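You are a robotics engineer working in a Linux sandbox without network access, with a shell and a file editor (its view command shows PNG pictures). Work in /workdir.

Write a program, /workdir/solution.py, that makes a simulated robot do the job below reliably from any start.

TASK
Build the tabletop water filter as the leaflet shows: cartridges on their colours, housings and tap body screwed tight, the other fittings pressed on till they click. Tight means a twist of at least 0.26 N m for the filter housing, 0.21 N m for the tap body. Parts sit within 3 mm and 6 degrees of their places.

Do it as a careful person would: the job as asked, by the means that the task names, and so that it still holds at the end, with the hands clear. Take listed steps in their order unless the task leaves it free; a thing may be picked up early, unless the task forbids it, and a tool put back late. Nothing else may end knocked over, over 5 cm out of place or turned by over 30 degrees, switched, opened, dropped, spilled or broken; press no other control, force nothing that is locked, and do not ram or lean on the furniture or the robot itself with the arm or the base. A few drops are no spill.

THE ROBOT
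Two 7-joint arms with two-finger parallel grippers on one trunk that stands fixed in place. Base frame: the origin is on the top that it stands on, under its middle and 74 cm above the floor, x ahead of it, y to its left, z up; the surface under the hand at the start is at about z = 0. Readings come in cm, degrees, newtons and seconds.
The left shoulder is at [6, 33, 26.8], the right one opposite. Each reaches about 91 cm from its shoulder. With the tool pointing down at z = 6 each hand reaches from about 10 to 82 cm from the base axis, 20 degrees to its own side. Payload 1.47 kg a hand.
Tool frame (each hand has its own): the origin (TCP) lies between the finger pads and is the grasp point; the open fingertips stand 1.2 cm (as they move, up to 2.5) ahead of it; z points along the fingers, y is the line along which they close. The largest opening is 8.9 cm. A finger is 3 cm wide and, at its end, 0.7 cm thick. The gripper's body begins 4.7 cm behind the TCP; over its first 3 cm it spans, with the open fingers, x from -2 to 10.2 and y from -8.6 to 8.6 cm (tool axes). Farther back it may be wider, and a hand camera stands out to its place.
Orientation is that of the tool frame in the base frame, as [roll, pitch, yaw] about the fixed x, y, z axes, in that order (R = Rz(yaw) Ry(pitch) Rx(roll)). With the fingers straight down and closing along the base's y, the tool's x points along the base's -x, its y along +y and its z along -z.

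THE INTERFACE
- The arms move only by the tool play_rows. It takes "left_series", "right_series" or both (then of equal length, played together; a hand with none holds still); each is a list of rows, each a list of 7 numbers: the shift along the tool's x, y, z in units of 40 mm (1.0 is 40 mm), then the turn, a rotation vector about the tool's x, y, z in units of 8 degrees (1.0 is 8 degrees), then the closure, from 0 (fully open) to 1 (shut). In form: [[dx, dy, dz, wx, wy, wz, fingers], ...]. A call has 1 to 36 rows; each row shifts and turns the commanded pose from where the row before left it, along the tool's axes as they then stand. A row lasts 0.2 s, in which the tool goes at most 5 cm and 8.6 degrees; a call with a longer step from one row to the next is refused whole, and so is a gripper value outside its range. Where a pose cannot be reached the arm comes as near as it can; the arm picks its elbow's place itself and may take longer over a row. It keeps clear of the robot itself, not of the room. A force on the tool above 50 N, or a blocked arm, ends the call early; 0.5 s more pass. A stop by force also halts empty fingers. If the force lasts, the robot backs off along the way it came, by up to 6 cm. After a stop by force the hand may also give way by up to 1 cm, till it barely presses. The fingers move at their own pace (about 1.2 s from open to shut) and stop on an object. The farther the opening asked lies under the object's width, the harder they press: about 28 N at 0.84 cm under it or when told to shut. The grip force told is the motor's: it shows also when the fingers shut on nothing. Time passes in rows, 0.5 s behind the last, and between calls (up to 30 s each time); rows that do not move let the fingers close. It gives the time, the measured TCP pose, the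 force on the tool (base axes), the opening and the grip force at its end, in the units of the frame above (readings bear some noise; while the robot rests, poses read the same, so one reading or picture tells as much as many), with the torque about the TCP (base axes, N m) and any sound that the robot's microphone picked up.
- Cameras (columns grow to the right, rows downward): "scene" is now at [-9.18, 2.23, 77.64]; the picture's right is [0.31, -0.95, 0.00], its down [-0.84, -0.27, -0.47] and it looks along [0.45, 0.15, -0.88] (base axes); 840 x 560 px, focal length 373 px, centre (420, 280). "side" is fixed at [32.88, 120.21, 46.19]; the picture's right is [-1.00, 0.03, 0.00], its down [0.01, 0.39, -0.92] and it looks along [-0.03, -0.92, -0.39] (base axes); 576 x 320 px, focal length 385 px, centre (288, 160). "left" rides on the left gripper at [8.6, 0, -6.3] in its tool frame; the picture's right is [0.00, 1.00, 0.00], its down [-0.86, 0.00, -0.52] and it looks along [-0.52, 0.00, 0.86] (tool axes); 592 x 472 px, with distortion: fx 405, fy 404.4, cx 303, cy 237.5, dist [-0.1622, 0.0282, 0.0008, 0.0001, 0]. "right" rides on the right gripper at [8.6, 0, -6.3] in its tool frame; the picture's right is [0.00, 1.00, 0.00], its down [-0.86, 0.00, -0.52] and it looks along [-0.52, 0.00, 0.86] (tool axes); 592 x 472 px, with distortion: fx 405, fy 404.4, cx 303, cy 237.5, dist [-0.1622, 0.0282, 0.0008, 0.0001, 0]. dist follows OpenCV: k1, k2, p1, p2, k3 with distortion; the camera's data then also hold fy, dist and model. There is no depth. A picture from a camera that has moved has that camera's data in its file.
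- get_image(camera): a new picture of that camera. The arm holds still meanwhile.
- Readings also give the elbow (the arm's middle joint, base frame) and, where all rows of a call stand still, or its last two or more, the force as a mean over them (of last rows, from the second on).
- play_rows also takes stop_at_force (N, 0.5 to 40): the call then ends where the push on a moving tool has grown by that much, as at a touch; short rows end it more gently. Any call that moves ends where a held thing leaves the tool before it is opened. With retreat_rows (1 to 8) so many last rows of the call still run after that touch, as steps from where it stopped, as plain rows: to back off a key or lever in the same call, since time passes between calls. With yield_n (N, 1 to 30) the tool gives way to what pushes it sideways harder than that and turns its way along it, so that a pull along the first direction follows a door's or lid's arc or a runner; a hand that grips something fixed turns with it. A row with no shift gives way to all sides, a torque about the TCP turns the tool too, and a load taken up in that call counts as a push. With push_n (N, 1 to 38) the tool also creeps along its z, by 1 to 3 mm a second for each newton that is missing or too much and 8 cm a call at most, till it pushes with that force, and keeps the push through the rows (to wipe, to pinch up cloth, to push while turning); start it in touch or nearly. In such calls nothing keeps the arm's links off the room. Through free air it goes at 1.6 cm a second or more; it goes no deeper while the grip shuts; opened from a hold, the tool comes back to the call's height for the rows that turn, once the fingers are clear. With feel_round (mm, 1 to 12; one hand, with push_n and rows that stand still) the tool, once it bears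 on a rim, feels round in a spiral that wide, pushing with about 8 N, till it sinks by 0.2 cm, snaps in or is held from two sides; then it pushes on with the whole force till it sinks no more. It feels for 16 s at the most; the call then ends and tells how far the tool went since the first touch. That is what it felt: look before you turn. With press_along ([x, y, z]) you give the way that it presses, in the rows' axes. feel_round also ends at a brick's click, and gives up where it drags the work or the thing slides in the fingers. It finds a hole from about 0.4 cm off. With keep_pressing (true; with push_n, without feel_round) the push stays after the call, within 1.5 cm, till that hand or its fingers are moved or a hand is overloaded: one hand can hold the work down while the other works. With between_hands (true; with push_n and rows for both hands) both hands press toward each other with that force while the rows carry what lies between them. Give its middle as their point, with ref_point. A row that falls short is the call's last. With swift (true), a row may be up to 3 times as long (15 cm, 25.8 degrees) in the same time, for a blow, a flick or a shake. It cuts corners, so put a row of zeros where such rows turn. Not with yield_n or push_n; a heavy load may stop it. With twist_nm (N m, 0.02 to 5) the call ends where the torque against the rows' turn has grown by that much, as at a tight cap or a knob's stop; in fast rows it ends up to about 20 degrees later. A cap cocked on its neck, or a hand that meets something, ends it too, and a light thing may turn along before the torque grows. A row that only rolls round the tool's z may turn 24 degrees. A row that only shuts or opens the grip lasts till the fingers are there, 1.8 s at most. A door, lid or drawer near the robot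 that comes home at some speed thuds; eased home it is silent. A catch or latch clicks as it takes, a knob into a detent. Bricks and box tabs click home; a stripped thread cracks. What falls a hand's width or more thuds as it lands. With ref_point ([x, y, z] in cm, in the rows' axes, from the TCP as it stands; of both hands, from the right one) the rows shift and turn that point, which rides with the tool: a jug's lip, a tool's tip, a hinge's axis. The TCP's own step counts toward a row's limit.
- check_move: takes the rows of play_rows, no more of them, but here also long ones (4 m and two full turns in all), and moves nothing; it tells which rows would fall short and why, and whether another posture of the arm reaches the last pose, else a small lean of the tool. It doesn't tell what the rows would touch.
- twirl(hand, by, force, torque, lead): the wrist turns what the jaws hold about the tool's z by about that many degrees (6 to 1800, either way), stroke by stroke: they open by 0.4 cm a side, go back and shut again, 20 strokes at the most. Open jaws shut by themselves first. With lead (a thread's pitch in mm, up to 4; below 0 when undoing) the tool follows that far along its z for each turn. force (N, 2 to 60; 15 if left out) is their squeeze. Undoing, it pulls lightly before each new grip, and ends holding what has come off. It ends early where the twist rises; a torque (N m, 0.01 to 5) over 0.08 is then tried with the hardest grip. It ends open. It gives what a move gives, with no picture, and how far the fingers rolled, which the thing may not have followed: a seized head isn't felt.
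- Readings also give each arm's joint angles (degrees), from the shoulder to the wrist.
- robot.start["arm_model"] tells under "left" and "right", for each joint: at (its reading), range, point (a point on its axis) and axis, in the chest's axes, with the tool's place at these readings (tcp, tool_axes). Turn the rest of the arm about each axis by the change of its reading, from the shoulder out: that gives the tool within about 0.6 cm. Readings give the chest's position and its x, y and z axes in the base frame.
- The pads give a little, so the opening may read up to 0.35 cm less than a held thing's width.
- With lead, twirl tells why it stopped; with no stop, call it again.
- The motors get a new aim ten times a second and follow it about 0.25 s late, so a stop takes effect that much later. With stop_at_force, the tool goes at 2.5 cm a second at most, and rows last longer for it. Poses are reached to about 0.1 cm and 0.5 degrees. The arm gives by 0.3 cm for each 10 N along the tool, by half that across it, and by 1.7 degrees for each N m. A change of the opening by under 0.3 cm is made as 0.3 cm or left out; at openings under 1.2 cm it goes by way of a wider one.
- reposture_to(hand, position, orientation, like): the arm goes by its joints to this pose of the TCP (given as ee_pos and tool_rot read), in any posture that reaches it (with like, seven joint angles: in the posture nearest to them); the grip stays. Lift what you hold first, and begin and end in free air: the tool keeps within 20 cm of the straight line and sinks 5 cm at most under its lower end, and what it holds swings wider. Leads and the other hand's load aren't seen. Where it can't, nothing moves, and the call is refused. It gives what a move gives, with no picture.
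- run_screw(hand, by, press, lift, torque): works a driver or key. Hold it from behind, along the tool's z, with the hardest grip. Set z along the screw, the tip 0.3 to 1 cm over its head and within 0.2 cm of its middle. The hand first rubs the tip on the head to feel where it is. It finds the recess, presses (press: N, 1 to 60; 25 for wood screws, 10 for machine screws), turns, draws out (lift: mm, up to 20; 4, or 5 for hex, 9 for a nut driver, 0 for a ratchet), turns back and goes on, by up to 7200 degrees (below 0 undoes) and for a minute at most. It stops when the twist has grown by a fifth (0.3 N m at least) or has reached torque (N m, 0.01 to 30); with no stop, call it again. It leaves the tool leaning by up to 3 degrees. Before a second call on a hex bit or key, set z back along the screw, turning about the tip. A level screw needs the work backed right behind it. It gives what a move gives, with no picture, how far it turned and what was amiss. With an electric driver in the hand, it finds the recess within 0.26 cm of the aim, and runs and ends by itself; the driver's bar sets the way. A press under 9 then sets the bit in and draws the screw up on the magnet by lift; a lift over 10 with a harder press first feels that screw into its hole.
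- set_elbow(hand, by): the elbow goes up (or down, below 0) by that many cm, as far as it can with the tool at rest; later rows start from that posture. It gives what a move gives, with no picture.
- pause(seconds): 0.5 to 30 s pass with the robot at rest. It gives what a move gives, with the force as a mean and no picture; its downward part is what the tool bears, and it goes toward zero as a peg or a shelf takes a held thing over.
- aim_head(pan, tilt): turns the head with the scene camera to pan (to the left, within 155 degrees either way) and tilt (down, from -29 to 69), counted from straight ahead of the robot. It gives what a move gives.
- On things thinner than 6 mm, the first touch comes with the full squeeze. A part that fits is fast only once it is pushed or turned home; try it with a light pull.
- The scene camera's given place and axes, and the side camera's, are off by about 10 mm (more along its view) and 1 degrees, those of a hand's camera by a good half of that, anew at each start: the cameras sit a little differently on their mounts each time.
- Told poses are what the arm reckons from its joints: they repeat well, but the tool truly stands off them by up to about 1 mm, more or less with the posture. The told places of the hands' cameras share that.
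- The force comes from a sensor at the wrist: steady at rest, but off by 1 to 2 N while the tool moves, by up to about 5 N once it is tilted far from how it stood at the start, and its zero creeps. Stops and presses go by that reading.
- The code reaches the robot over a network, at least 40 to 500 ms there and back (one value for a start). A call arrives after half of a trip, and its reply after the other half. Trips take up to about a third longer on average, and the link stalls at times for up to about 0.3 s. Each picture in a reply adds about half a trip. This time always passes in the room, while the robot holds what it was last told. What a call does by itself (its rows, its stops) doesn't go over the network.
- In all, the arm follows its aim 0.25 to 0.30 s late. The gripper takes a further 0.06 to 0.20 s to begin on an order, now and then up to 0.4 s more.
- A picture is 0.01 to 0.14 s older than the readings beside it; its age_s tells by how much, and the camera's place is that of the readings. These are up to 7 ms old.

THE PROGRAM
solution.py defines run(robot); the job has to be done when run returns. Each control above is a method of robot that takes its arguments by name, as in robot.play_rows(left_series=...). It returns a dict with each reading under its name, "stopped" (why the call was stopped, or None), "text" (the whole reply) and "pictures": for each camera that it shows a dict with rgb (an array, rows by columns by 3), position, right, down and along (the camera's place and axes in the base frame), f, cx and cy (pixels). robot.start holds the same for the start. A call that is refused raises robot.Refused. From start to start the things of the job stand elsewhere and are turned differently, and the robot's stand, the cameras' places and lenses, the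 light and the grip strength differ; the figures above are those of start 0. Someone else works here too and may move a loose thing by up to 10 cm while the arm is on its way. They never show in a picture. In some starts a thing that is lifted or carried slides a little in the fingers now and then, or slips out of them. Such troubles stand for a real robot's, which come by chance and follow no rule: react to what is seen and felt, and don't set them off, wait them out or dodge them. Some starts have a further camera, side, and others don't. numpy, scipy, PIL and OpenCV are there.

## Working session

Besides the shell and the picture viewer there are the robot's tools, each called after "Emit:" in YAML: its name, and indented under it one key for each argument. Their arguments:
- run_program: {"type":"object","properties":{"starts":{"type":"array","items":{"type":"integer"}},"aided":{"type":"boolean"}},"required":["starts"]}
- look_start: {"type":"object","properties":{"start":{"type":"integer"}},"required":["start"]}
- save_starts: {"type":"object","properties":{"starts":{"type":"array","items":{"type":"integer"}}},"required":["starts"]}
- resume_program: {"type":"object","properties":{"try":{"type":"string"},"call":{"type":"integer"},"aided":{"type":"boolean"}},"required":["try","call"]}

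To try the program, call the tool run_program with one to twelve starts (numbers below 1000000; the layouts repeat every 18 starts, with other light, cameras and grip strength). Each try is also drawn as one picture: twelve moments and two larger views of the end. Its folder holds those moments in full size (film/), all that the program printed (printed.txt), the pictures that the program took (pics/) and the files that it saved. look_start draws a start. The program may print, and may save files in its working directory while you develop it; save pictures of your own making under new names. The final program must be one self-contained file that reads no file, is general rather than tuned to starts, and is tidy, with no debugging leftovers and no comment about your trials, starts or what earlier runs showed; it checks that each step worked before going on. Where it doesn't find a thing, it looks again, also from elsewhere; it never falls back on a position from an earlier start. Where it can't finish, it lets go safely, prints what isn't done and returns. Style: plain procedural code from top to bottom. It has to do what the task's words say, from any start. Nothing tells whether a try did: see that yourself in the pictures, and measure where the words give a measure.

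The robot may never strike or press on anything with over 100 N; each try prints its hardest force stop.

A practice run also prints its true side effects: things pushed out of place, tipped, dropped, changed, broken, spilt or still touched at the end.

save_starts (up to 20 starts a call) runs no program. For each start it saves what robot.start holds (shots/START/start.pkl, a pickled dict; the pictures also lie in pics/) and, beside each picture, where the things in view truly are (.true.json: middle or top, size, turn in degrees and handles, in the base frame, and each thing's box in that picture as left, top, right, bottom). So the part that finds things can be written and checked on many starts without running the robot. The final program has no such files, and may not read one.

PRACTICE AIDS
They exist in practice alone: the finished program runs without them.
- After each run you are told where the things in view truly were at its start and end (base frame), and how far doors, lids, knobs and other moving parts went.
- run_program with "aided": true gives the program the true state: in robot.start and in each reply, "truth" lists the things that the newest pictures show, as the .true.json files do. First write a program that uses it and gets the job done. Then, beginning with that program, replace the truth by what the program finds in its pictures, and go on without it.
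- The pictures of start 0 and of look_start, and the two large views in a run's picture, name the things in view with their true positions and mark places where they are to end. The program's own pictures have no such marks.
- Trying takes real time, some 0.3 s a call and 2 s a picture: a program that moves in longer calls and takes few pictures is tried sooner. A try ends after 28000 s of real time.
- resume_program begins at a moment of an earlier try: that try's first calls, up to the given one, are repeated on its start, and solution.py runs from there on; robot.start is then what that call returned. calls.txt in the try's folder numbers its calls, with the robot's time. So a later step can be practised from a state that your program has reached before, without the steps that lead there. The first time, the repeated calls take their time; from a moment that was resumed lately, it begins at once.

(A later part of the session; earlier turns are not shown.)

```bash
cd /workdir; cat src/40_shapes.py src/50_see.py
```

```text
# ---------------------------------------------------------------- the shapes of things
# A solid is (colour, corner points, core line); a shape is a set of convex solids.

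def rod(colour, start, end, radius, end_radius=None, sides=36):
    start, end = np.array(start, float), np.array(end, float)
    axis = (end - start) / np.linalg.norm(end - start)
    across = np.cross(axis, (0, 1, 0) if abs(axis[1]) < 0.9 else (1, 0, 0))
    across /= np.linalg.norm(across)
    angles = np.arange(sides)[:, None] * 2 * np.pi / sides
    circle = np.cos(angles) * across + np.sin(angles) * np.cross(axis, across)
    return colour, np.vstack([start + radius * circle, end + (end_radius or radius) * circle]), (start, end)


def lathe(*sections, at=(0, 0)):
    """Upright round solids, each given as (colour, bottom, top, radius[, radius at the top])."""
    return [rod(colour, (*at, bottom), (*at, top), *radii) for colour, bottom, top, *radii in sections]


def block(colour, low, high):
    corners = np.array([(x, y, z) for x in (low[0], high[0]) for y in (low[1], high[1]) for z in (low[2], high[2])], float)
    middle, half = corners.mean(axis=0), np.ptp(corners, axis=0) / 2
    along = np.where(half == half.max(), half - np.median(half), 0)
    return colour, corners, (middle - along, middle + along)


def hoop(colour, inner, outer, bottom, top, at=(0, 0), count=12):
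    solids = []
    for k in range(count):
        rays = np.array([heading(360 * (k + part) / count) for part in np.linspace(0, 1, 4)])
        corners = np.vstack([rays * radius + (*at, z) for radius in (inner, outer) for z in (bottom, top)])
        solids.append((colour, corners, (corners[0], corners[3])))
    return solids


def frame(colour, length, width, wall, bottom, top, at=(0, 0)):
    (x, y), a, b = at, length / 2, width / 2
    return ([block(colour, (x - a, y + k, bottom), (x + a, y + k + wall, top)) for k in (-b, b - wall)]
            + [block(colour, (x + k, y - b, bottom), (x + k + wall, y + b, top)) for k in (-a, a - wall)])


def beneath(solid, depth):
    """The solid, to be drawn before whatever stands on it."""
    return solid[0], solid[1], (np.array([0.0, 0.0, -depth]), np.array([0.0, 0.0, -depth - 1]))


def shape(solids):
    points = np.vstack([solid[1] for solid in solids])
    ends = np.cumsum([len(solid[1]) for solid in solids])
    middle = (points.min(axis=0) + points.max(axis=0)) / 2
    return {"points": points, "spans": list(zip(np.r_[0, ends[:-1]], ends)), "middle": middle,
            "colours": [solid[0] for solid in solids], "cores": np.array([solid[2] for solid in solids], float),
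            "radius": np.linalg.norm(points - middle, axis=1).max()}


def cartridge_shape(colour, pleats):
    return shape(lathe(("hole", -0.01, 0, 0.65), (colour, 0, 1.4, 1.9), (pleats, 1.4, 7.6, 1.8),
                       (colour, 7.6, 9.2, 1.9), ("hole", 9.2, 9.21, 0.65)))


def elbow_shape(colour):
    return shape(lathe(("hole", -0.01, 0, 0.55), (colour, 0, 3.1, 0.9), (colour, 3.1, 3.4, 0.9, 0.65))
                 + [rod(colour, (0, -0.6, 2.5), (0, -1.9, 2.5), 0.7), rod("white", (0, -1.9, 2.5), (0, -2.2, 2.5), 0.6)])


def spout_shape():
    bend = [(3.35 - 3.35 * np.cos(a), 0, 6.85 + 3.35 * np.sin(a)) for a in np.radians(np.arange(0, 181, 15))]
    path = [(0, 0, 2.6)] + bend + [(6.7, 0, 6.15)]
    return shape(lathe(("chrome", 0, 2.2, 0.95), ("chrome", 2.2, 2.6, 0.95, 0.6))
                 + [rod("chrome", a, b, 0.6, sides=16) for a, b in zip(path, path[1:])]
                 + lathe(("black", 5.1, 6.15, 0.65), at=(6.7, 0)))


TOP = 3.8  # height of the base's deck
SOCKETS = {"yellow": (-11.9, 3.3), "black": (-3.4, 3.3), "green": (5.1, 3.3)}
STUBS = {"red": (-13.9, -4.2), "orange": (-9.4, -4.2), "grey": (-4.4, -4.2), "blue": (0.6, -4.2), "pink": (12.93, 3.3)}
STUD, WELL_FRAME = (5.6, -4.2), (12.3, -4.02)
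PEGS = [(4.0, 8.55), (-9.0, 8.55), (-9.0, -0.4), (-9.55, -8.4), (-4.05, -8.4)]  # on the right tray; the first bears the spout


def base_shape():
    solids = [beneath(block("deck", (-16.4, -7.7, 0), (16.6, 7.3, TOP - 0.05)), 200)]
    for colour, at in STUBS.items():
        solids += [beneath(lathe((colour, TOP, TOP + 0.02, 1.19), at=at)[0], 100)]
        solids += lathe(("white", TOP, TOP + 1.2, 0.5), ("white", TOP + 1.2, TOP + 1.32, 0.5, 0.4), at=at)
    for colour, (x, y) in SOCKETS.items():
        solids += [beneath(block(colour, (x - 2.98, -0.94, TOP), (x + 2.98, 0.14, TOP + 0.02)), 100),
                   beneath(lathe((colour, TOP, TOP + 0.05, 2.1), at=(x, y))[0], 100)]
        solids += hoop("white", 2.1, 2.34, TOP, TOP + 1.3, (x, y))
        solids += lathe((colour, TOP, TOP + 2.15, 0.6), (colour, TOP + 2.15, TOP + 2.35, 0.6, 0.4), at=(x, y))
    return shape(solids + lathe(("yellow", TOP, TOP + 1.55, 0.58), at=STUD)
                 + frame("deck", 7.4, 6.4, 0.3, TOP, TOP + 0.5, WELL_FRAME))


def tray_shape(fittings):
    corners = np.array([(*(heading(a)[:2] * 1.3 + np.sign(heading(a)[:2]) * 11.35), z)
                        for a in np.arange(5, 360, 10) for z in (0, 0.5)])
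    rim = [beneath(solid, 100) for solid in frame("tray", 25.1, 25.1, 0.4, 0.5, 0.8)]
    return shape([beneath(("tray", corners, None), 200)] + rim + fittings)


def finger_shape(width):
    tip, solids = fingertip(width) - 0.2, []
    for side in (-1, 1):
        for colour, back, thick, ahead in (("finger", 3.8, 0.72, 0), ("deck", 7.0, 1.1, 0.9), ("deck", 9.0, 3.5, 4.5)):
            inner, outer = sorted((side * width / 2, side * (width / 2 + thick)))
            solids.append(block(colour, (-1.45, inner, tip - back), (1.45, outer, tip - ahead)))
    return shape(solids)


SHAPES = {
    "base": base_shape(),
    "ring tray": tray_shape([block("tray", (-11.8, y - 0.25, 0.5), (11.8, y + 0.25, 1.2)) for y in (-10.05, -7.65)]),
    "peg tray": tray_shape([block("tray", (6.45, y - 0.25, 0.5), (11.05, y + 0.25, 1.2)) for y in (-9.7, -8.1)]
                           + lathe(("grey", 0.5, 5.55, 0.69), at=(10.7, 8.55))
                           + [lathe(("grey", 0.5, 1.55, 0.48), at=at)[0] for at in PEGS]),
    "ring": shape(hoop("red", 2.49, 2.8, 0, 0.42, count=24)),
    "yellow cartridge": cartridge_shape("yellow", "pleats"),
    "black cartridge": cartridge_shape("black", "black"),
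    "green cartridge": cartridge_shape("green", "pleats"),
    "housing": shape(lathe(("blue", 0, 1.35, 2.78), ("clear", 1.35, 7.3, 2.7), ("blue", 7.3, 9.65, 2.8),
                           ("blue", 9.65, 10.2, 2.8, 2.1))),
    "drip well": shape(frame("grey", 6.6, 5.6, 0.3, 0, 1.7) + frame("rim", 6.55, 5.55, 0.25, 1.7, 1.78)
                       + [beneath(block("grey", (-3.3, -2.8, 0), (3.3, 2.8, 0.2)), 50)]),
    "tap washer": shape(lathe(("black", 0, 0.6, 1.9), ("hole", 0.6, 0.61, 0.68))),
    "mineral cartridge": shape(lathe(("hole", -0.01, 0, 0.52), ("pink", 0, 2.4, 1.6), ("white", 2.4, 6.4, 1.61),
                                     ("pink", 6.4, 7.8, 1.6), ("pink", 7.8, 8.4, 1.6, 1.07))),
    "drip grid": shape([beneath(block("black", (-2.9, -2.4, 0), (2.9, 2.4, 1.2)), 50)]
                       + lathe(("black", 1.2, 2.55, 0.65), ("rim", 2.55, 2.56, 0.6), at=(2.1, 0))
                       + [beneath(block("hole", (x - 0.15, -2.0, 1.19), (x + 0.15, 2.0, 1.2)), 25)
                          for x in np.arange(-2.35, 2.4, 0.67)]),
    "tap body": shape(lathe(("hole", -0.01, 0, 0.7), ("chrome", 0, 4.6, 1.4), ("chrome", 4.6, 5.0, 1.4, 1.0),
                            ("yellow", 5.0, 6.3, 0.5))),
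    "flow knob": shape(lathe(("hole", -0.01, 0, 0.52), ("blue", 0, 2.0, 1.4), ("blue", 2.0, 2.2, 1.4, 1.15))),
    "gauge": shape(lathe(("hole", -0.01, 0, 0.52), ("yellow", 0, 1.8, 0.88), ("chrome", 1.8, 3.38, 2.0),
                         ("white", 3.38, 3.4, 1.88))),
    "orange elbow": elbow_shape("orange"),
    "red elbow": elbow_shape("red"),
    "spout": spout_shape(),
}

# ---------------------------------------------------------------- seeing

WIDTH, HEIGHT = 720, 560  # of a picture without its distortion
MOUNT = np.array([[0, -0.8558, -0.5173, 8.62], [1, 0, 0, 0], [0, -0.5173, 0.8558, -6.35], [0, 0, 0, 1]])

COLOURS = {  # hue, saturation, its spread along and across, brightness, its spread as a logarithm
    "red": (1, 0.62, 0.16, 0.06, 0.50, 0.6), "orange": (24, 0.80, 0.10, 0.05, 0.58, 0.6),
    "yellow": (43, 0.78, 0.14, 0.06, 0.52, 0.7), "green": (141, 0.54, 0.14, 0.07, 0.35, 0.8),
    "blue": (220, 0.65, 0.14, 0.06, 0.42, 0.8), "pink": (-21, 0.44, 0.09, 0.05, 0.52, 0.6),
    "wood": (31, 0.46, 0.10, 0.04, 0.48, 0.5), "tray": (214, 0.14, 0.045, 0.035, 0.32, 0.4),
    "black": (20, 0.05, 0.14, 0.10, 0.12, 0.55), "grey": (20, 0.01, 0.06, 0.04, 0.33, 0.35),
    "white": (30, 0.04, 0.08, 0.05, 0.74, 0.28)}
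CONTRAST = {"black": -1, "hole": -1, "finger": -1, "white": 1, "rim": 1}  # darker or lighter than what is beside it


def colour_shares(pixels):
    """For pixels (..., 3), the chance of each of COLOURS (..., 11)."""
    red, green, blue = np.moveaxis(np.asarray(pixels, np.float32), -1, 0)[..., None]
    value = np.maximum(np.maximum(red, green), blue) + 3
    a, b = (red - (green + blue) / 2) / value, (green - blue) * 0.866 / value
    stretch = (value - 3 - np.minimum(np.minimum(red, green), blue)) / value / (np.hypot(a, b) + 1e-6)
    a, b = a * stretch, b * stretch
    hue, saturation, along, across, light, spread = np.array(list(COLOURS.values()), np.float32).T
    cos, sin = np.cos(np.radians(hue)), np.sin(np.radians(hue))
    miss = (((a * cos + b * sin - saturation) / along) ** 2 + ((b * cos - a * sin) / across) ** 2
            + ((np.log(value / 255) - np.log(light)) / spread) ** 2)
    chance = (1 + miss / 8) ** -4
    return chance / (chance.sum(axis=-1, keepdims=True) + 0.02)


def make_view(hand, picture):
    lens = np.array([[picture["f"], 0, picture["cx"]], [0, picture["fy"], picture["cy"]], [0, 0, 1]])
    pinhole = np.array([[picture["f"], 0, WIDTH / 2], [0, picture["f"], HEIGHT / 2], [0, 0, 1]])
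    x, y = cv2.initUndistortRectifyMap(lens, np.array(picture["dist"]), None, pinhole, (WIDTH, HEIGHT), cv2.CV_32FC1)
    rows, columns = picture["rgb"].shape[:2]
    image = cv2.GaussianBlur(cv2.remap(picture["rgb"], x, y, cv2.INTER_CUBIC, borderMode=cv2.BORDER_REPLICATE), (0, 0), 0.6)
    eye = shift(*picture["position"])
    eye[:3, :3] = Rotation.from_matrix(np.array([picture["right"], picture["down"], picture["along"]]).T).as_matrix()
    return {"hand": hand, "told": eye @ inverse(MOUNT), "read": read_pose(hand), "opening": opening(hand),
            "focal": picture["f"], "image": image, "filled": (x > 3) & (x < columns - 4) & (y > 3) & (y < rows - 4)}


def look(hand):
    view = make_view(hand, S["robot"].get_image(camera=hand)["pictures"][hand])
    S["views"] = S["views"][-19:] + [view]
    S["fine"][hand] = tool_of(view)
    return view


def tool_of(view):
    """The tool's pose at a picture: the camera's told place is finer than the reading, but has a steady bias."""
    bias = S[view["hand"]]["bias"]
    pose = bias @ view["told"]
    pose[:3, 3] = view["told"][:3, 3] + bias[:3, 3]
    return pose


def camera(view):
    return tool_of(view) @ S[view["hand"]]["mount"]


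def before(view, pose):
    """The pose in the camera's own frame."""
    return inverse(camera(view)) @ pose


def project(view, seen, points):
    """The pixels of a thing's points, given the thing's pose in the camera's frame."""
    points = carry(seen, points)
    return points[..., :2] / np.maximum(points[..., 2:], 0.5) * view["focal"] + (WIDTH / 2, HEIGHT / 2)


def on_level(view, pixels, height):
    """Where the pixels' rays meet a level plane."""
    eye = camera(view)
    rays = np.c_[(pixels - (WIDTH / 2, HEIGHT / 2)) / view["focal"], np.ones(len(pixels))] @ eye[:3, :3].T
    return eye[:3, 3] + rays * ((height - eye[2, 3]) / np.minimum(rays[:, 2:], -1e-3))


def pick(image, pixels):
    spots = np.round(pixels).astype(int)
    return image[np.clip(spots[..., 1], 0, image.shape[0] - 1), np.clip(spots[..., 0], 0, image.shape[1] - 1)]


def middle(form, pose):
    return carry(pose, form["middle"])


def in_sight(view, form, pose):
    seen = before(view, pose)
    depth = middle(form, seen)[2]
    off = np.abs(project(view, seen, form["middle"]) - (WIDTH / 2, HEIGHT / 2)) - (WIDTH / 2, HEIGHT / 2)
    return depth > 2 and off.max() < form["radius"] * view["focal"] / depth


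def paint(mask, view, form, seen, value):
    pixels = np.clip(project(view, seen, form["points"]), -3000, 3000).astype(np.int32)
    for first, last in form["spans"]:
        cv2.fillConvexPoly(mask, cv2.convexHull(pixels[first:last]), value)


def open_part(view, hiders=(), fingers=True):
    """The pixels that show neither the fingers nor any of the hiders (shape, pose)."""
    hidden = np.zeros((HEIGHT, WIDTH), np.uint8)
    if fingers:
        paint(hidden, view, finger_shape(view["opening"]), inverse(S[view["hand"]]["mount"]), 1)
        hidden = cv2.dilate(hidden, np.ones((S[view["hand"]]["finger margin"],) * 2, np.uint8))
    for form, pose in hiders:
        if in_sight(view, form, pose):
            paint(hidden, view, form, before(view, pose), 1)
    return view["filled"] & (cv2.dilate(hidden, np.ones((5, 5), np.uint8)) == 0)


def outline(view, form, seen, most=300):
    """Points on a shape's visible edges, their outward normals in the picture and the colours inside of them."""
    pixels = np.clip(project(view, seen, form["points"]), -3000, 3000).astype(np.float32)
    eye, start, run = inverse(seen)[:3, 3], form["cores"][:, 0], form["cores"][:, 1] - form["cores"][:, 0]
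    part = np.clip(((eye - start) * run).sum(axis=1) / ((run ** 2).sum(axis=1) + 1e-9), 0.002, 0.998)
    distance = np.linalg.norm(start + part[:, None] * run - eye, axis=1)
    labels, sides = np.zeros((HEIGHT, WIDTH), np.uint8), []
    for k in np.argsort(-distance):
        first, last = form["spans"][k]
        hull = cv2.convexHull(pixels[first:last], returnPoints=False).ravel() + first
        cv2.fillConvexPoly(labels, (pixels[hull] * 16).astype(np.int32), int(k + 1), shift=4)
        sides.append((hull, np.append(hull[1:], hull[0]), np.full(len(hull), k)))
    tail, head, solid = np.hstack(sides)
    step = pixels[head] - pixels[tail]
    length = np.linalg.norm(step, axis=1) + 1e-6
    total = np.cumsum(length)
    along = np.arange(0, total[-1], max(1.5, total[-1] / 12 / most))
    side = np.searchsorted(total, along)
    part = (1 - (total[side] - along) / length[side])[:, None]
    normals = step[side, ::-1] * (1, -1) / length[side, None]
    spots, solid = pixels[tail[side]] + part * step[side], solid[side]
    colours = np.array([""] + form["colours"])
    inner, outer = pick(labels, spots - 1.4 * normals), pick(labels, spots + 1.8 * normals)
    keep = np.flatnonzero((inner == solid + 1) & (colours[inner] != colours[outer]) & (colours[inner] != "deck")
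                          & (np.r_[np.inf, distance][outer] > distance[solid]) & pick(view["filled"], spots))
    keep = keep[np.linspace(0, len(keep) - 1, min(most, len(keep))).astype(int)]
    points = form["points"][tail[side]] * (1 - part) + form["points"][head[side]] * part
    return points[keep], normals[keep], colours[inner[keep]]


def edges(view, spots, normals, colours, reach):
    """Along each normal: where edges lie and how well each suits the colour inside of it."""
    steps = np.arange(-reach - 2, reach + 2.5)
    lines = (spots[:, None] + steps[:, None] * normals[:, None]).astype(np.float32)
    beside = (normals[:, None, ::-1] * (0.8, -0.8)).astype(np.float32)
    samples = sum(cv2.remap(view["image"], lines + k * beside, None, cv2.INTER_LINEAR).astype(np.float32)
                  for k in (-1, 1)) * (0.5 / S[view["hand"]]["white"])
    slope = np.linalg.norm(samples[:, 2:] - samples[:, :-2], axis=2)
    left, peak, right = slope[:, :-2], slope[:, 1:-1], slope[:, 2:]
    offsets = steps[2:-2] + np.clip(0.5 * (left - right) / np.minimum(left - 2 * peak + right, -1e-6), -0.5, 0.5)
    light = samples.mean(axis=2)
    sharp = (peak / (light[:, 2:-2] + 30) / 0.16) ** 2
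    contrast = np.array([CONTRAST.get(colour, 0) for colour in colours])[:, None]
    suits = np.where(contrast * (light[:, :-4] - light[:, 4:]) < 0, 0.1, 1.0)
    for k, colour in enumerate(list(COLOURS)[:6]):
        rows = colours == colour
        if rows.any():
            share = colour_shares(samples[rows])[..., k]
            suits[rows] = np.clip(0.25 + 2 * (share[:, :-4] - share[:, 4:]), 0.1, 1)
    return offsets, ((peak >= left) & (peak > right)) * suits * sharp / (1 + sharp)


def align(items, slack, reaches):
    """Finds the changes that lay shapes on the pictures' edges.

    An item is (view, mask, shape, a function from the changes to the shape's pose in the camera's frame).
    Returns the changes, their spread, and for each item how many points were seen and how many lie on an edge.
    """
    change, stiffness = np.zeros(len(slack)), np.diag(np.asarray(slack, float) ** -2)
    spread, tally = np.array(slack, float), np.zeros((len(items), 2))
    for reach in reaches:
        found = []
        for k, (view, mask, form, seen) in enumerate(items):
            points, normals, colours = outline(view, form, seen(change), 500 if form["radius"] > 10 else 250)
            spots = project(view, seen(change), points)
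            keep = pick(mask, spots)
            if keep.sum() > 5:
                points, normals, spots = points[keep], normals[keep], spots[keep]
                moves = [((project(view, seen(change + 1e-3 * step), points) - spots) * normals).sum(axis=1) / 1e-3
                         for step in np.eye(len(slack))]
                found.append((np.array(moves).T, *edges(view, spots, normals, colours[keep], reach), np.full(len(spots), k)))
        if not found:
            break
        moves, offsets, strengths, owner = (np.concatenate(column) for column in zip(*found))
        step = np.zeros(len(slack))
        for blur in np.geomspace(reach * 0.6, max(0.7, reach * 0.2), 7):
            pull = strengths * np.exp(-0.5 * ((offsets - (moves @ step)[:, None]) / blur) ** 2)
            total = pull.sum(axis=1)
            weighted = moves.T * (total / (total + 0.2) / blur ** 2 / 8)
            aim = (pull * offsets).sum(axis=1) / (total + 1e-9)
            step = np.linalg.solve(weighted @ moves + stiffness, weighted @ aim - stiffness @ change)
        change = change + step
        spread = np.sqrt(np.diag(np.linalg.inv(weighted @ moves + stiffness)))
        support = (strengths * np.exp(-0.5 * (offsets - (moves @ step)[:, None]) ** 2 / 1.2 ** 2)).max(axis=1)
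        tally = np.array([np.bincount(owner, weights, len(items)) for weights in (None, support)]).T
    return change, spread, tally


def refine(sights, form, pose, axes, slack, reaches=(8, 4, 2)):
    """Fits one thing to the (view, mask) sights; slack is its freedom along and about the given axes.

    Returns the pose, the share of its outline that lies on edges, and the spread of the result.
    """
    def changed(change):
        return nudged(axes, change) @ inverse(axes) @ pose

    items = [(view, mask, form, lambda change, back=inverse(camera(view)): back @ changed(change)) for view, mask in sights]
    change, spread, tally = align(items, slack, reaches)
    return changed(change), tally[:, 1].sum() / (tally[:, 0].sum() + 15), spread


def calibrate(hand, views, base):
    """Finds how the camera sits on the hand, and its colour cast, from pictures of the fingers and of the base."""
    def mount(change):
        return nudged(np.eye(4), change[:6] + start) @ MOUNT

    S[hand]["bias"] = nudged(np.eye(4), np.median(
        [np.r_[view["read"][:3, 3] - view["told"][:3, 3], turn_vector(view["read"] @ inverse(view["told"]))]
         for view in views], axis=0))
    fingers = [(view, view["filled"], finger_shape(view["opening"]), lambda change: inverse(mount(change)))
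               for view in views[-4:]]
    bases = [(view, open_part(view), SHAPES["base"],
              lambda change, pose=tool_of(view): inverse(pose @ mount(change)) @ nudged(base, change[6:]))
             for view in views if in_sight(view, SHAPES["base"], base)]
    plain = {**views[-1], "image": np.max([view["image"] for view in views], axis=0)}  # the fingers alone stay dark
    guesses = []
    for offset in product((-0.6, 0, 0.6), (-0.6, 0, 0.6), (-1, 0, 1)):
        start = np.r_[MOUNT[:3, :3] @ offset, 0, 0, 0]
        change, _, tally = align([(plain, *fingers[-1][1:])], [1] * 3 + [0.01] * 3, (30, 15, 8, 4))
        guesses.append((tally[0, 1] / (tally[0, 0] + 15), start + change))
    start = max(guesses, key=lambda guess: guess[0])[1]
    change = align(bases + fingers, [0.3, 0.3, 0.3, 1, 1, 0.01, 0.8, 0.8, 0.05, 0.05, 0.05, 3], (22, 14, 10, 8, 6))[0]
    start, base = start + change[:6], nudged(base, change[6:])
    change, _, tally = align(bases + fingers, [0.3, 0.3, 0.3, 1, 1, 0.6, 0.3, 0.3, 0.05, 0.05, 0.05, 1], (6, 4, 4, 2, 2))
    S["fq"]=tally[len(bases):, 1].sum() / (tally[len(bases):, 0].sum() + 15)
    S[hand]["mount"], S[hand]["finger margin"], base = mount(change), 9, nudged(base, change[6:])
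    deck = np.array([(x, -2.0, TOP) for x in range(-15, 5)])
    pixels = np.vstack([pick(view["image"], project(view, before(view, base), deck)) for view in views[-3:]]) + 1.0
    S[hand]["white"] = np.median(pixels / pixels[:, 1:2], axis=0).astype(np.float32)
    return base, tally[:len(bases), 1].sum() / (tally[:len(bases), 0].sum() + 15)
```

```bash
cd /workdir; cat src/60_find.py src/65_room.py src/75_survey.py
```

```text
# ---------------------------------------------------------------- finding things

def lying(radius, middle_height, roll=0):
    """A rest on the side, with the thing's top toward +x."""
    return shift(0, 0, radius) @ turn((0, 1, 0), 90) @ placed(0, 0, -middle_height, roll)


STANDING = np.eye(4)
LOOKS = {  # a telling colour, where on the thing it is, the size of that patch, and the ways the thing may rest
    "base": ("green", (*SOCKETS["green"], TOP), 1.2, [STANDING]),
    "housing": ("blue", (0, 0, 9), 1.5, [STANDING, lying(2.8, 5.1)]),
    "green cartridge": ("green", (0, 0, 8.6), 1.0, [STANDING, lying(1.9, 4.6)]),
    "yellow cartridge": ("yellow", (0, 0, 8.6), 1.0, [STANDING, lying(1.9, 4.6)]),
    "mineral cartridge": ("pink", (0, 0, 7.4), 0.8, [STANDING, lying(1.6, 4.2)]),
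    "ring": ("red", (0, 0, 0.2), 2.1, [STANDING]),
    "red elbow": ("red", (0, 0, 2), 0.7, [STANDING, lying(0.9, 1.7, 6), lying(0.9, 1.7, 174)]),
    "orange elbow": ("orange", (0, 0, 2), 0.7, [STANDING, lying(0.9, 1.7, 6), lying(0.9, 1.7, 174)]),
    "flow knob": ("blue", (0, 0, 1.8), 0.8, [STANDING]),
    "gauge": ("white", (0, 0, 3.4), 1.0, [STANDING]),
    "drip grid": ("black", (0, 0, 1.2), 1.5, [STANDING]),
    "black cartridge": ("black", (0, 0, 7), 1.2, [STANDING, lying(1.9, 4.6)]),
    "tap washer": ("black", (0, 0, 0.5), 1.0, [STANDING]),
    "tap body": ("yellow", (0, 0, 5.7), 0.4, [STANDING, lying(1.4, 2.5)]),
    "drip well": ("grey", (0, 0, 1.0), 2.0, [STANDING]),
    "spout": ("white", (3.35, 0, 10.2), 1.5, [STANDING]),
}
FLAT = {"base", "ring tray", "peg tray"}  # other things stand on these
ROUND = {"housing", "green cartridge", "yellow cartridge", "black cartridge", "mineral cartridge", "ring",
         "flow knob", "gauge", "tap washer", "tap body"}


def upright(pose):
    return pose[2, 2] > 0.9


def share_map(view, colour):
    """The chance of a colour all over the picture, at half its size."""
    if "shares" not in view:
        small = cv2.resize(view["image"], (WIDTH // 2, HEIGHT // 2), interpolation=cv2.INTER_AREA)
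        small = np.minimum(small / S[view["hand"]]["white"], 255).astype(int) // 4
        codes, where = np.unique(small @ (4096, 64, 1), return_inverse=True)
        table = colour_shares(np.stack([codes // 4096, codes // 64 % 64, codes % 64], axis=1) * 4 + 2)
        view["shares"] = (table * 255).astype(np.uint8), where.reshape(small.shape[:2]).astype(np.uint16)
    table, where = view["shares"]
    return table[where, list(COLOURS).index(colour)] / np.float32(255)


def hiders(view, kind, pose, things):
    """Those of the things that are nearer to the camera than this one."""
    eye = camera(view)[:3, 3]
    distance = np.linalg.norm(middle(SHAPES[kind], pose) - eye)
    return [(SHAPES[thing["kind"]], thing["pose"]) for thing in things if thing["kind"] not in FLAT
            and (kind in FLAT or np.linalg.norm(middle(SHAPES[thing["kind"]], thing["pose"]) - eye) < distance)]


def edge_maps(view, low, high):
    """For a window of the picture: the strength of its edges in eight directions."""
    window = view["image"][low[1]:high[1], low[0]:high[0]].astype(np.float32)
    dx, dy = (cv2.Sobel(window, -1, *order, scale=0.25) for order in ((1, 0), (0, 1)))
    xx, xy, yy = ((a * b).sum(axis=2) for a, b in ((dx, dx), (dx, dy), (dy, dy)))
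    sharp = (xx + yy) / ((window.mean(axis=2) + 30) * 0.16) ** 2
    strength = sharp / (1 + sharp)
    return np.array([cv2.dilate(strength * ((c * c * xx + 2 * c * s * xy + s * s * yy) / (xx + yy + 1e-3)) ** 6, None)
                     for c, s, _ in map(heading, np.arange(8) * 22.5)], np.float32)


def slide(view, mask, form, poses, reach):
    """Slides each pose's outline over the picture by up to reach pixels; returns the best score and pose of each."""
    outlines = []
    for pose in poses:
        points, normals, colours = outline(view, form, before(view, pose), 110)
        outlines.append((project(view, before(view, pose), points), normals, colours))
    every = np.vstack([spots for spots, _, _ in outlines])
    if len(every) < 20:
        return []
    low, high = (every.min(axis=0) - reach - 6).astype(int), (every.max(axis=0) + reach + 7).astype(int)
    inner_low, inner_high = np.maximum(low, 0), np.minimum(high, (WIDTH, HEIGHT))
    window = np.s_[inner_low[1]:inner_high[1], inner_low[0]:inner_high[0]]
    border = [(inner_low[k] - low[k], high[k] - inner_high[k]) for k in (1, 0)]
    strengths = np.pad(edge_maps(view, inner_low, inner_high) * mask[window], [(0, 0)] + border)
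    shown = np.pad(mask[window], border).ravel()
    names = [colour for colour in set(form["colours"]) if colour in COLOURS]
    shares = np.array([np.pad(cv2.resize(share_map(view, colour), (WIDTH, HEIGHT))[window], border) for colour in names]
                      + [np.full(strengths.shape[1:], 0.4, np.float32)]).ravel()
    stride, size, wide = max(2, int(reach / 14)), shown.size, strengths.shape[2]
    moves = np.stack(np.meshgrid(*[np.arange(-int(reach), int(reach) + 1, stride)] * 2), axis=-1).reshape(-1, 2)
    results = []
    for pose, (spots, normals, colours) in zip(poses, outlines):
        on, inside = ((np.round(spots - low - k * normals).astype(int) @ (1, wide))[:, None] + moves @ (1, wide) for k in (0, 2))
        direction = np.round(np.arctan2(normals[:, 1], normals[:, 0]) * 8 / np.pi).astype(int) % 8
        layer = np.array([names.index(colour) if colour in names else len(names) for colour in colours], int)
        suits = np.minimum(0.15 + 1.5 * shares[inside + size * layer[:, None]], 1)
        scores = (strengths.ravel()[on + size * direction[:, None]] * suits).sum(axis=0) / (
            0.7 * shown[on].sum(axis=0) + 0.3 * len(spots) + 5)
        centre = middle(form, pose)
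        pixel = project(view, before(view, pose), form["middle"]) + moves[scores.argmax()]
        results.append((scores.max(), shift(*(on_level(view, pixel[None], centre[2])[0] - centre)) @ pose))
    return results


def settle(kind, pose, views, others, reaches=(6, 3, 2), rise=0.5, lean=0.3):
    """Fits a resting thing to all views that show it; returns its pose, the fit's quality and its spread."""
    form = SHAPES[kind]
    sights = [(view, open_part(view, hiders(view, kind, pose, others))) for view in views if in_sight(view, form, pose)]
    return refine(sights, form, pose, shift(*middle(form, pose)), [1, 1, rise, lean, lean, 10], reaches)


def best_variant(kind, pose, views, others, reaches=(6, 3, 2), rise=0.5, lean=0.3):
    """Fits a thing, also in those poses that are easily mistaken for this one; returns the best quality and pose."""
    variants, centre = [pose], shift(*middle(SHAPES[kind], pose))
    if kind == "drip grid" or kind in ROUND and not upright(pose):
        variants.append(centre @ turn(UP, 180) @ inverse(centre) @ pose)
    if kind.endswith("elbow") and not upright(pose):
        variants += [pose @ turn(UP, roll) for roll in (-25, 25)]
    if kind == "drip grid":
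        variants += [variant @ shift(slot, 0, 0) for variant in variants for slot in (-0.67, 0.67)]
    fits = [settle(kind, variant, views, others, reaches, rise, lean) for variant in variants]
    pose, quality, _ = max(fits, key=lambda fit: fit[1])
    return quality, pose


def patches(kind, view, mask):
    """Where the picture shows patches of a thing's telling colour: (strength, pixel) pairs."""
    colour, _, size, _ = LOOKS[kind]
    blur = size * view["focal"] / 2 / (camera(view)[2, 3] * 1.1)
    share = cv2.GaussianBlur(share_map(view, colour) * mask[::2, ::2], (0, 0), blur)
    span = 2 * int(blur) + 3
    rows, columns = np.nonzero((share >= cv2.dilate(share, np.ones((span, span), np.uint8))) & (share > 0.025))
    return [(share[row, column], np.array([column, row]) * 2.0) for row, column in zip(rows, columns)]


def search(kind, views, others, count=1):
    """Looks for things of a kind that are not among the others; returns (quality, pose) of the best ones."""
    form, (_, key, size, rests) = SHAPES[kind], LOOKS[kind]
    known = [(SHAPES[thing["kind"]], thing["pose"]) for thing in others if thing["kind"] not in TRAYS]
    leads = []
    for view in views:
        for strength, pixel in patches(kind, view, open_part(view, known)):
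            if any(on_ground(S["table"], on_level(view, pixel[None], height)[0]) for height in (1, key[2])):
                leads.append((strength / (1 + np.linalg.norm(pixel - (WIDTH / 2, HEIGHT / 2)) / 600), view, pixel))
    found = []
    for _, view, pixel in sorted(leads, key=lambda lead: -lead[0])[:14 * count]:
        sure = [{"kind": kind, "pose": pose} for quality, pose in found if quality > 0.55]
        if len(sure) >= count:
            break
        if not pick(open_part(view, [(form, thing["pose"]) for thing in sure], False), pixel):
            continue
        ground = {"ring": 1.0, "tap washer": 1.0, "base": 0.0}.get(kind, 0.25)
        results = []
        for rest in rests:
            step = 360 if kind in ROUND and upright(rest) else 6 if kind == "base" else 12
            poses = [placed(0, 0, ground, yaw) @ rest for yaw in range(0, 360, step)]
            spot = on_level(view, pixel[None], carry(poses[0], np.array(key))[2])[0]
            poses = [shift(*(spot - carry(pose, np.array(key)))) @ pose for pose in poses]
            reach = (1.2 + 1.2 * size) * view["focal"] / np.linalg.norm(spot - camera(view)[:3, 3])
            mask = open_part(view, hiders(view, kind, poses[0], others + sure))
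            results += sorted(slide(view, mask, form, poses, reach), key=lambda result: -result[0])[:2]
        for score, pose in sorted(results, key=lambda result: -result[0])[:3]:
            if score > 0.22:
                pose = settle(kind, pose, [view], others + sure, (5, 3), 0.01)[0]
                quality, pose = best_variant(kind, pose, views, others + sure)
                if on_ground(S["table"], middle(form, pose)):
                    found.append((quality, pose))
        found = best_apart(form, found)
    return found[:count]


def best_apart(form, found):
    """The finds from best to worst, without those that overlap a better one."""
    kept = []
    for quality, pose in sorted(found, key=lambda find: -find[0]):
        if all(np.linalg.norm(middle(form, pose) - middle(form, other)) > 4.5 for _, other in kept):
            kept.append((quality, pose))
    return kept

# ---------------------------------------------------------------- the room

GROUND = np.stack([*np.meshgrid(*(MAP_CORNER[k] + CELL * (np.arange(0, MAP_SHAPE[k], 2) + 1) for k in (0, 1)), indexing="ij"),
                   np.zeros((MAP_SHAPE[0] // 2, MAP_SHAPE[1] // 2))], axis=-1)  # the table's plane, every half cm
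TRAYS = ("ring tray", "peg tray")
FEET = ((0, 0), (6, 33), (6, -33))


def ground_share(views, colour):
    """For each spot of GROUND: the chance that one of the views shows this colour there."""
    share = np.zeros(GROUND.shape[:2], np.float32)
    for view in views:
        seen = before(view, np.eye(4))
        pixels = project(view, seen, GROUND)
        shown = pick(open_part(view), pixels) & (carry(seen, GROUND)[..., 2] > 5)
        share = np.maximum(share, shown * pick(share_map(view, colour), pixels / 2))
    return share


def best_match(values, inside, around, allowed):
    """The spot of GROUND, and its score, where values are high within one pattern and low within the other."""
    score = cv2.filter2D(values, -1, (inside / inside.sum() - around / around.sum()).astype(np.float32))
    score[~allowed] = -1
    return score.max(), GROUND[np.unravel_index(score.argmax(), score.shape)]


def learn_room(views, base):
    """Finds the table, the leaflet and the trays."""
    wood, grey = ground_share(views, "wood"), ground_share(views, "tray")
    x, y = GROUND[..., 0], GROUND[..., 1]
    _, labels, stats, _ = cv2.connectedComponentsWithStats(
        cv2.morphologyEx((wood > 0.7).astype(np.uint8), cv2.MORPH_OPEN, np.ones((5, 5), np.uint8)))
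    top = labels == 1 + stats[1:, cv2.CC_STAT_AREA].argmax()
    rows, columns = np.flatnonzero(top.sum(axis=1) > 100), np.flatnonzero(top.sum(axis=0) > 40)
    near, far, right, left = x[rows[0], 0], x[rows[-1], 0], y[0, columns[0]], y[0, columns[-1]]
    table = (x > near) & (x < far) & (y > right) & (y < left)

    u, v = np.meshgrid(np.arange(-25, 25.1, 0.5), np.arange(-25, 25.1, 0.5), indexing="ij")
    foot = (u > 0) & (u < 16) & (np.abs(v) < 21)
    _, (front, centre, _) = best_match(1 - wood, foot, (u > -2) & (u < 16) & (np.abs(v) < 23) & ~foot, table & (x > 40))
    leaflet = (x > front - 0.3) & (np.abs(y - centre) < 21.4)
    heights = np.where(leaflet, np.clip(0.6 + 1.45 * (x - front), 0, 29), 0)
    heights[(y > left + 10) | (y < right - 10)] = 15
    heights[x > max(far, front + 19) + 2] = 200
    feet = np.min([np.hypot(x - a, y - b) for a, b in FEET], axis=0) < 6.5
    heights[feet] = 1.5
    S["furniture"] = cv2.resize(heights.astype(np.float32), MAP_SHAPE[::-1], interpolation=cv2.INTER_NEAREST)
    S["table"], S["bare"] = table & ~leaflet & ~feet, top & table

    for kind, side in zip(TRAYS, (1, -1)):
        finds = []
        for yaw in range(-20, 21, 4):
            (cos, sin, _), allowed = heading(yaw), table & (side * (y - base[1, 3]) > 15)
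            size = np.maximum(np.abs(cos * u + sin * v), np.abs(cos * v - sin * u))
            score, spot = best_match(grey - wood, size < 12.6, (size > 12.7) & (size < 14.5), allowed)
            finds.append((score, placed(*spot, yaw - 90)))
        pose = settle(kind, max(finds, key=lambda find: find[0])[1], views, [], (12, 8, 4, 2), 0.01, 0.01)[0]
        S["things"].append({"kind": kind, "pose": pose})


def on_ground(mask, point):
    row, column = cells(point)
    return mask[row // 2, column // 2]


def stamp(heights, form, pose):
    """Raises the height map to hold a thing."""
    points = carry(pose, form["points"])
    spots = ((points[:, 1::-1] - MAP_CORNER[::-1]) / CELL - 0.5)
    low = np.clip(spots.min(axis=0).astype(int) - 1, 0, None)
    window = heights[low[1]:int(spots[:, 1].max()) + 3, low[0]:int(spots[:, 0].max()) + 3]
    layers = []
    for first, last in form["spans"]:
        z = points[first:last, 2]
        levels = np.linspace(z.min(), z.max(), 2 if upright(pose) else 9)
        layers += [(top, spots[first:last][z >= bottom] - low) for bottom, top in zip(levels, levels[1:])]
    patch = np.zeros(window.shape, np.float32)
    for top, corners in sorted(layers, key=lambda layer: layer[0]):
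        cv2.fillConvexPoly(patch, cv2.convexHull(np.round(corners * 16).astype(np.int32)), float(top), shift=4)
    np.maximum(window, patch, out=window)


def height_map(things):
    heights = S["furniture"].copy()
    for thing in things:
        stamp(heights, SHAPES[thing["kind"]], thing["pose"])
    return heights


def map_room(things):
    """The height map of the room with these things in it, as it is and with wider and wider margins."""
    heights = height_map(things)
    wide = widened(heights, 2)
    return {"exact": heights, "tight": widened(heights, 0.25), "near": widened(heights, 0.5),
            "roomy": widened(heights, 1.0), "wide": wide, "widest": widened(wide, 3)}


def others_than(thing):
    return [other for other in S["things"] if other is not thing]


def lowest(kind, pose):
    return carry(pose, SHAPES[kind]["points"])[:, 2].min()


def at_rest(kind, pose):
    """A fitted pose made level, and set down on what is under it, where it is nearly so."""
    centre = middle(SHAPES[kind], pose)
    if pose[2, 2] > np.cos(np.radians(4)):
        level = turn(UP, bearing(pose[:3, 0]))
    elif abs(pose[2, 2]) < 0.07 and kind in ROUND:
        level = turn(UP, bearing(pose[:3, 2])) @ lying(0, 0)
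    else:
        level = pose
    pose, grounds = shift(*(centre - middle(SHAPES[kind], level))) @ level, [0.0]
    for thing in S["things"]:
        x, y, _ = np.abs(carry(inverse(thing["pose"]), centre))
        if thing["kind"] in TRAYS and max(x, y) < 12.6:
            grounds = [0.5, 1.2] if kind in ("ring", "tap washer") else [0.5]
        if thing["kind"] == "base" and x < 16.5 and y < 7.5:
            grounds = [TOP - 0.05]
    sink = min((lowest(kind, pose) - ground for ground in grounds), key=abs)
    return raised(pose, -sink) if abs(sink) < 0.45 else pose

# ---------------------------------------------------------------- taking stock

COUNTS = {kind: 3 if kind in ("ring", "housing") else 1 for kind in LOOKS if kind != "base"}
FAIR = 0.36  # the least quality of a fit that counts as having found a thing


def lookout(hand, around, distance=40, height=40, tilt=18):
    return from_polar(hand, [SIDE[hand] * around, distance, height, 0, 0, 0]) @ turn((0, 1, 0), tilt)


def find_missing(views):
    """Looks in the views for the things whose places are not known; returns the kinds that are still missing."""
    for kind, count in COUNTS.items():
        lacking = count - sum(thing["kind"] == kind for thing in S["things"])
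        if lacking:
            finds = search(kind, views, S["things"], lacking)
            S["things"] += [{"kind": kind, "pose": at_rest(kind, pose)} for quality, pose in finds if quality > FAIR]
    return [kind for kind, count in COUNTS.items() if sum(thing["kind"] == kind for thing in S["things"]) < count]


def survey():
    """Looks over the table, calibrates both hand cameras on the base, and finds the things."""
    x = GROUND[..., 0].astype(np.float32)
    S["table"] = (x > -10) & (x < 75)
    S["furniture"] = cv2.resize(np.where(x > 74, 200, np.clip((x - 45) * 1.45, 0, 29)), MAP_SHAPE[::-1])
    S["room"] = map_room([])
    for hand, around in (("right", 110), ("left", -55), ("left", 0), ("left", 55), ("left", 110),
                         ("right", -55), ("right", 0), ("right", 55)):
        travel(hand, lookout(hand, around))
        look(hand)
    finds = search("base", S["views"], [])
    if not finds:
        raise Trouble("the filter's base was not found")
    base = finds[0][1]
    for hand in ("right", "left"):
        for yaw in (-110, 0, 110):
            travel(hand, pointing_down((*base[:2, 3], 21), bearing(base[:3, 3] - S[hand]["points"][1]) + yaw))
            look(hand)
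        base, quality = calibrate(hand, [view for view in S["views"] if view["hand"] == hand], base)
        travel(hand, lookout(hand, 50, 50, 40, 8))
        look(hand)
        park(hand)
    for view in S["views"]:
        view.pop("shares", None)
    S["base"] = {"kind": "base", "pose": base}
    S["things"] = [S["base"]]
    learn_room(S["views"], base)
    pose, quality, _ = settle("spout", S["things"][2]["pose"] @ shift(*PEGS[0], 0.5), S["views"], [], (8, 4, 2), 0.01)
    if quality > 0.3:
        S["things"].append({"kind": "spout", "pose": pose})
    find_missing(S["views"])


def look_from(places):
    """Takes a picture from each (hand, pose) that can be reached."""
    views = []
    for hand, pose in places:
        park(OTHER[hand])
        S[hand]["grip"] = FULL_OPEN
        way = free_way(hand, pose)
        if way:
            go(hand, way[0])
            views.append(look(hand))
    return views


def over(hand, point, yaw):
    """A place from which the hand's camera looks down on a point."""
    place = polar(hand, pointing_down(point, 0))
    return hand, from_polar(hand, [place[0], np.clip(place[1] + 4, 30, 62), 25, 0, 0, yaw])


def seek(kind, hand=None, point=None):
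    """Looks for a missing thing: round the point where it was last, then all over the table from two heights."""
    S["searches"] += 1
    S["room"] = map_room(S["things"])
    rounds = [[(who, lookout(who, around, distance, height, tilt)) for who in HANDS for around in arounds]
              for arounds, distance, height, tilt in (((-40, 0, 40, 80), 48, 30, 10), ((-70, -20, 20, 60, 120), 32, 28, 0))]
    if hand:
        rounds = [[over(hand, point, 0)], [over(hand, point + 10 * heading(yaw), yaw - 120) for yaw in (0, 120, 240)]] + rounds
    for places in rounds:
        if kind not in find_missing(look_from(places)):
            return
```

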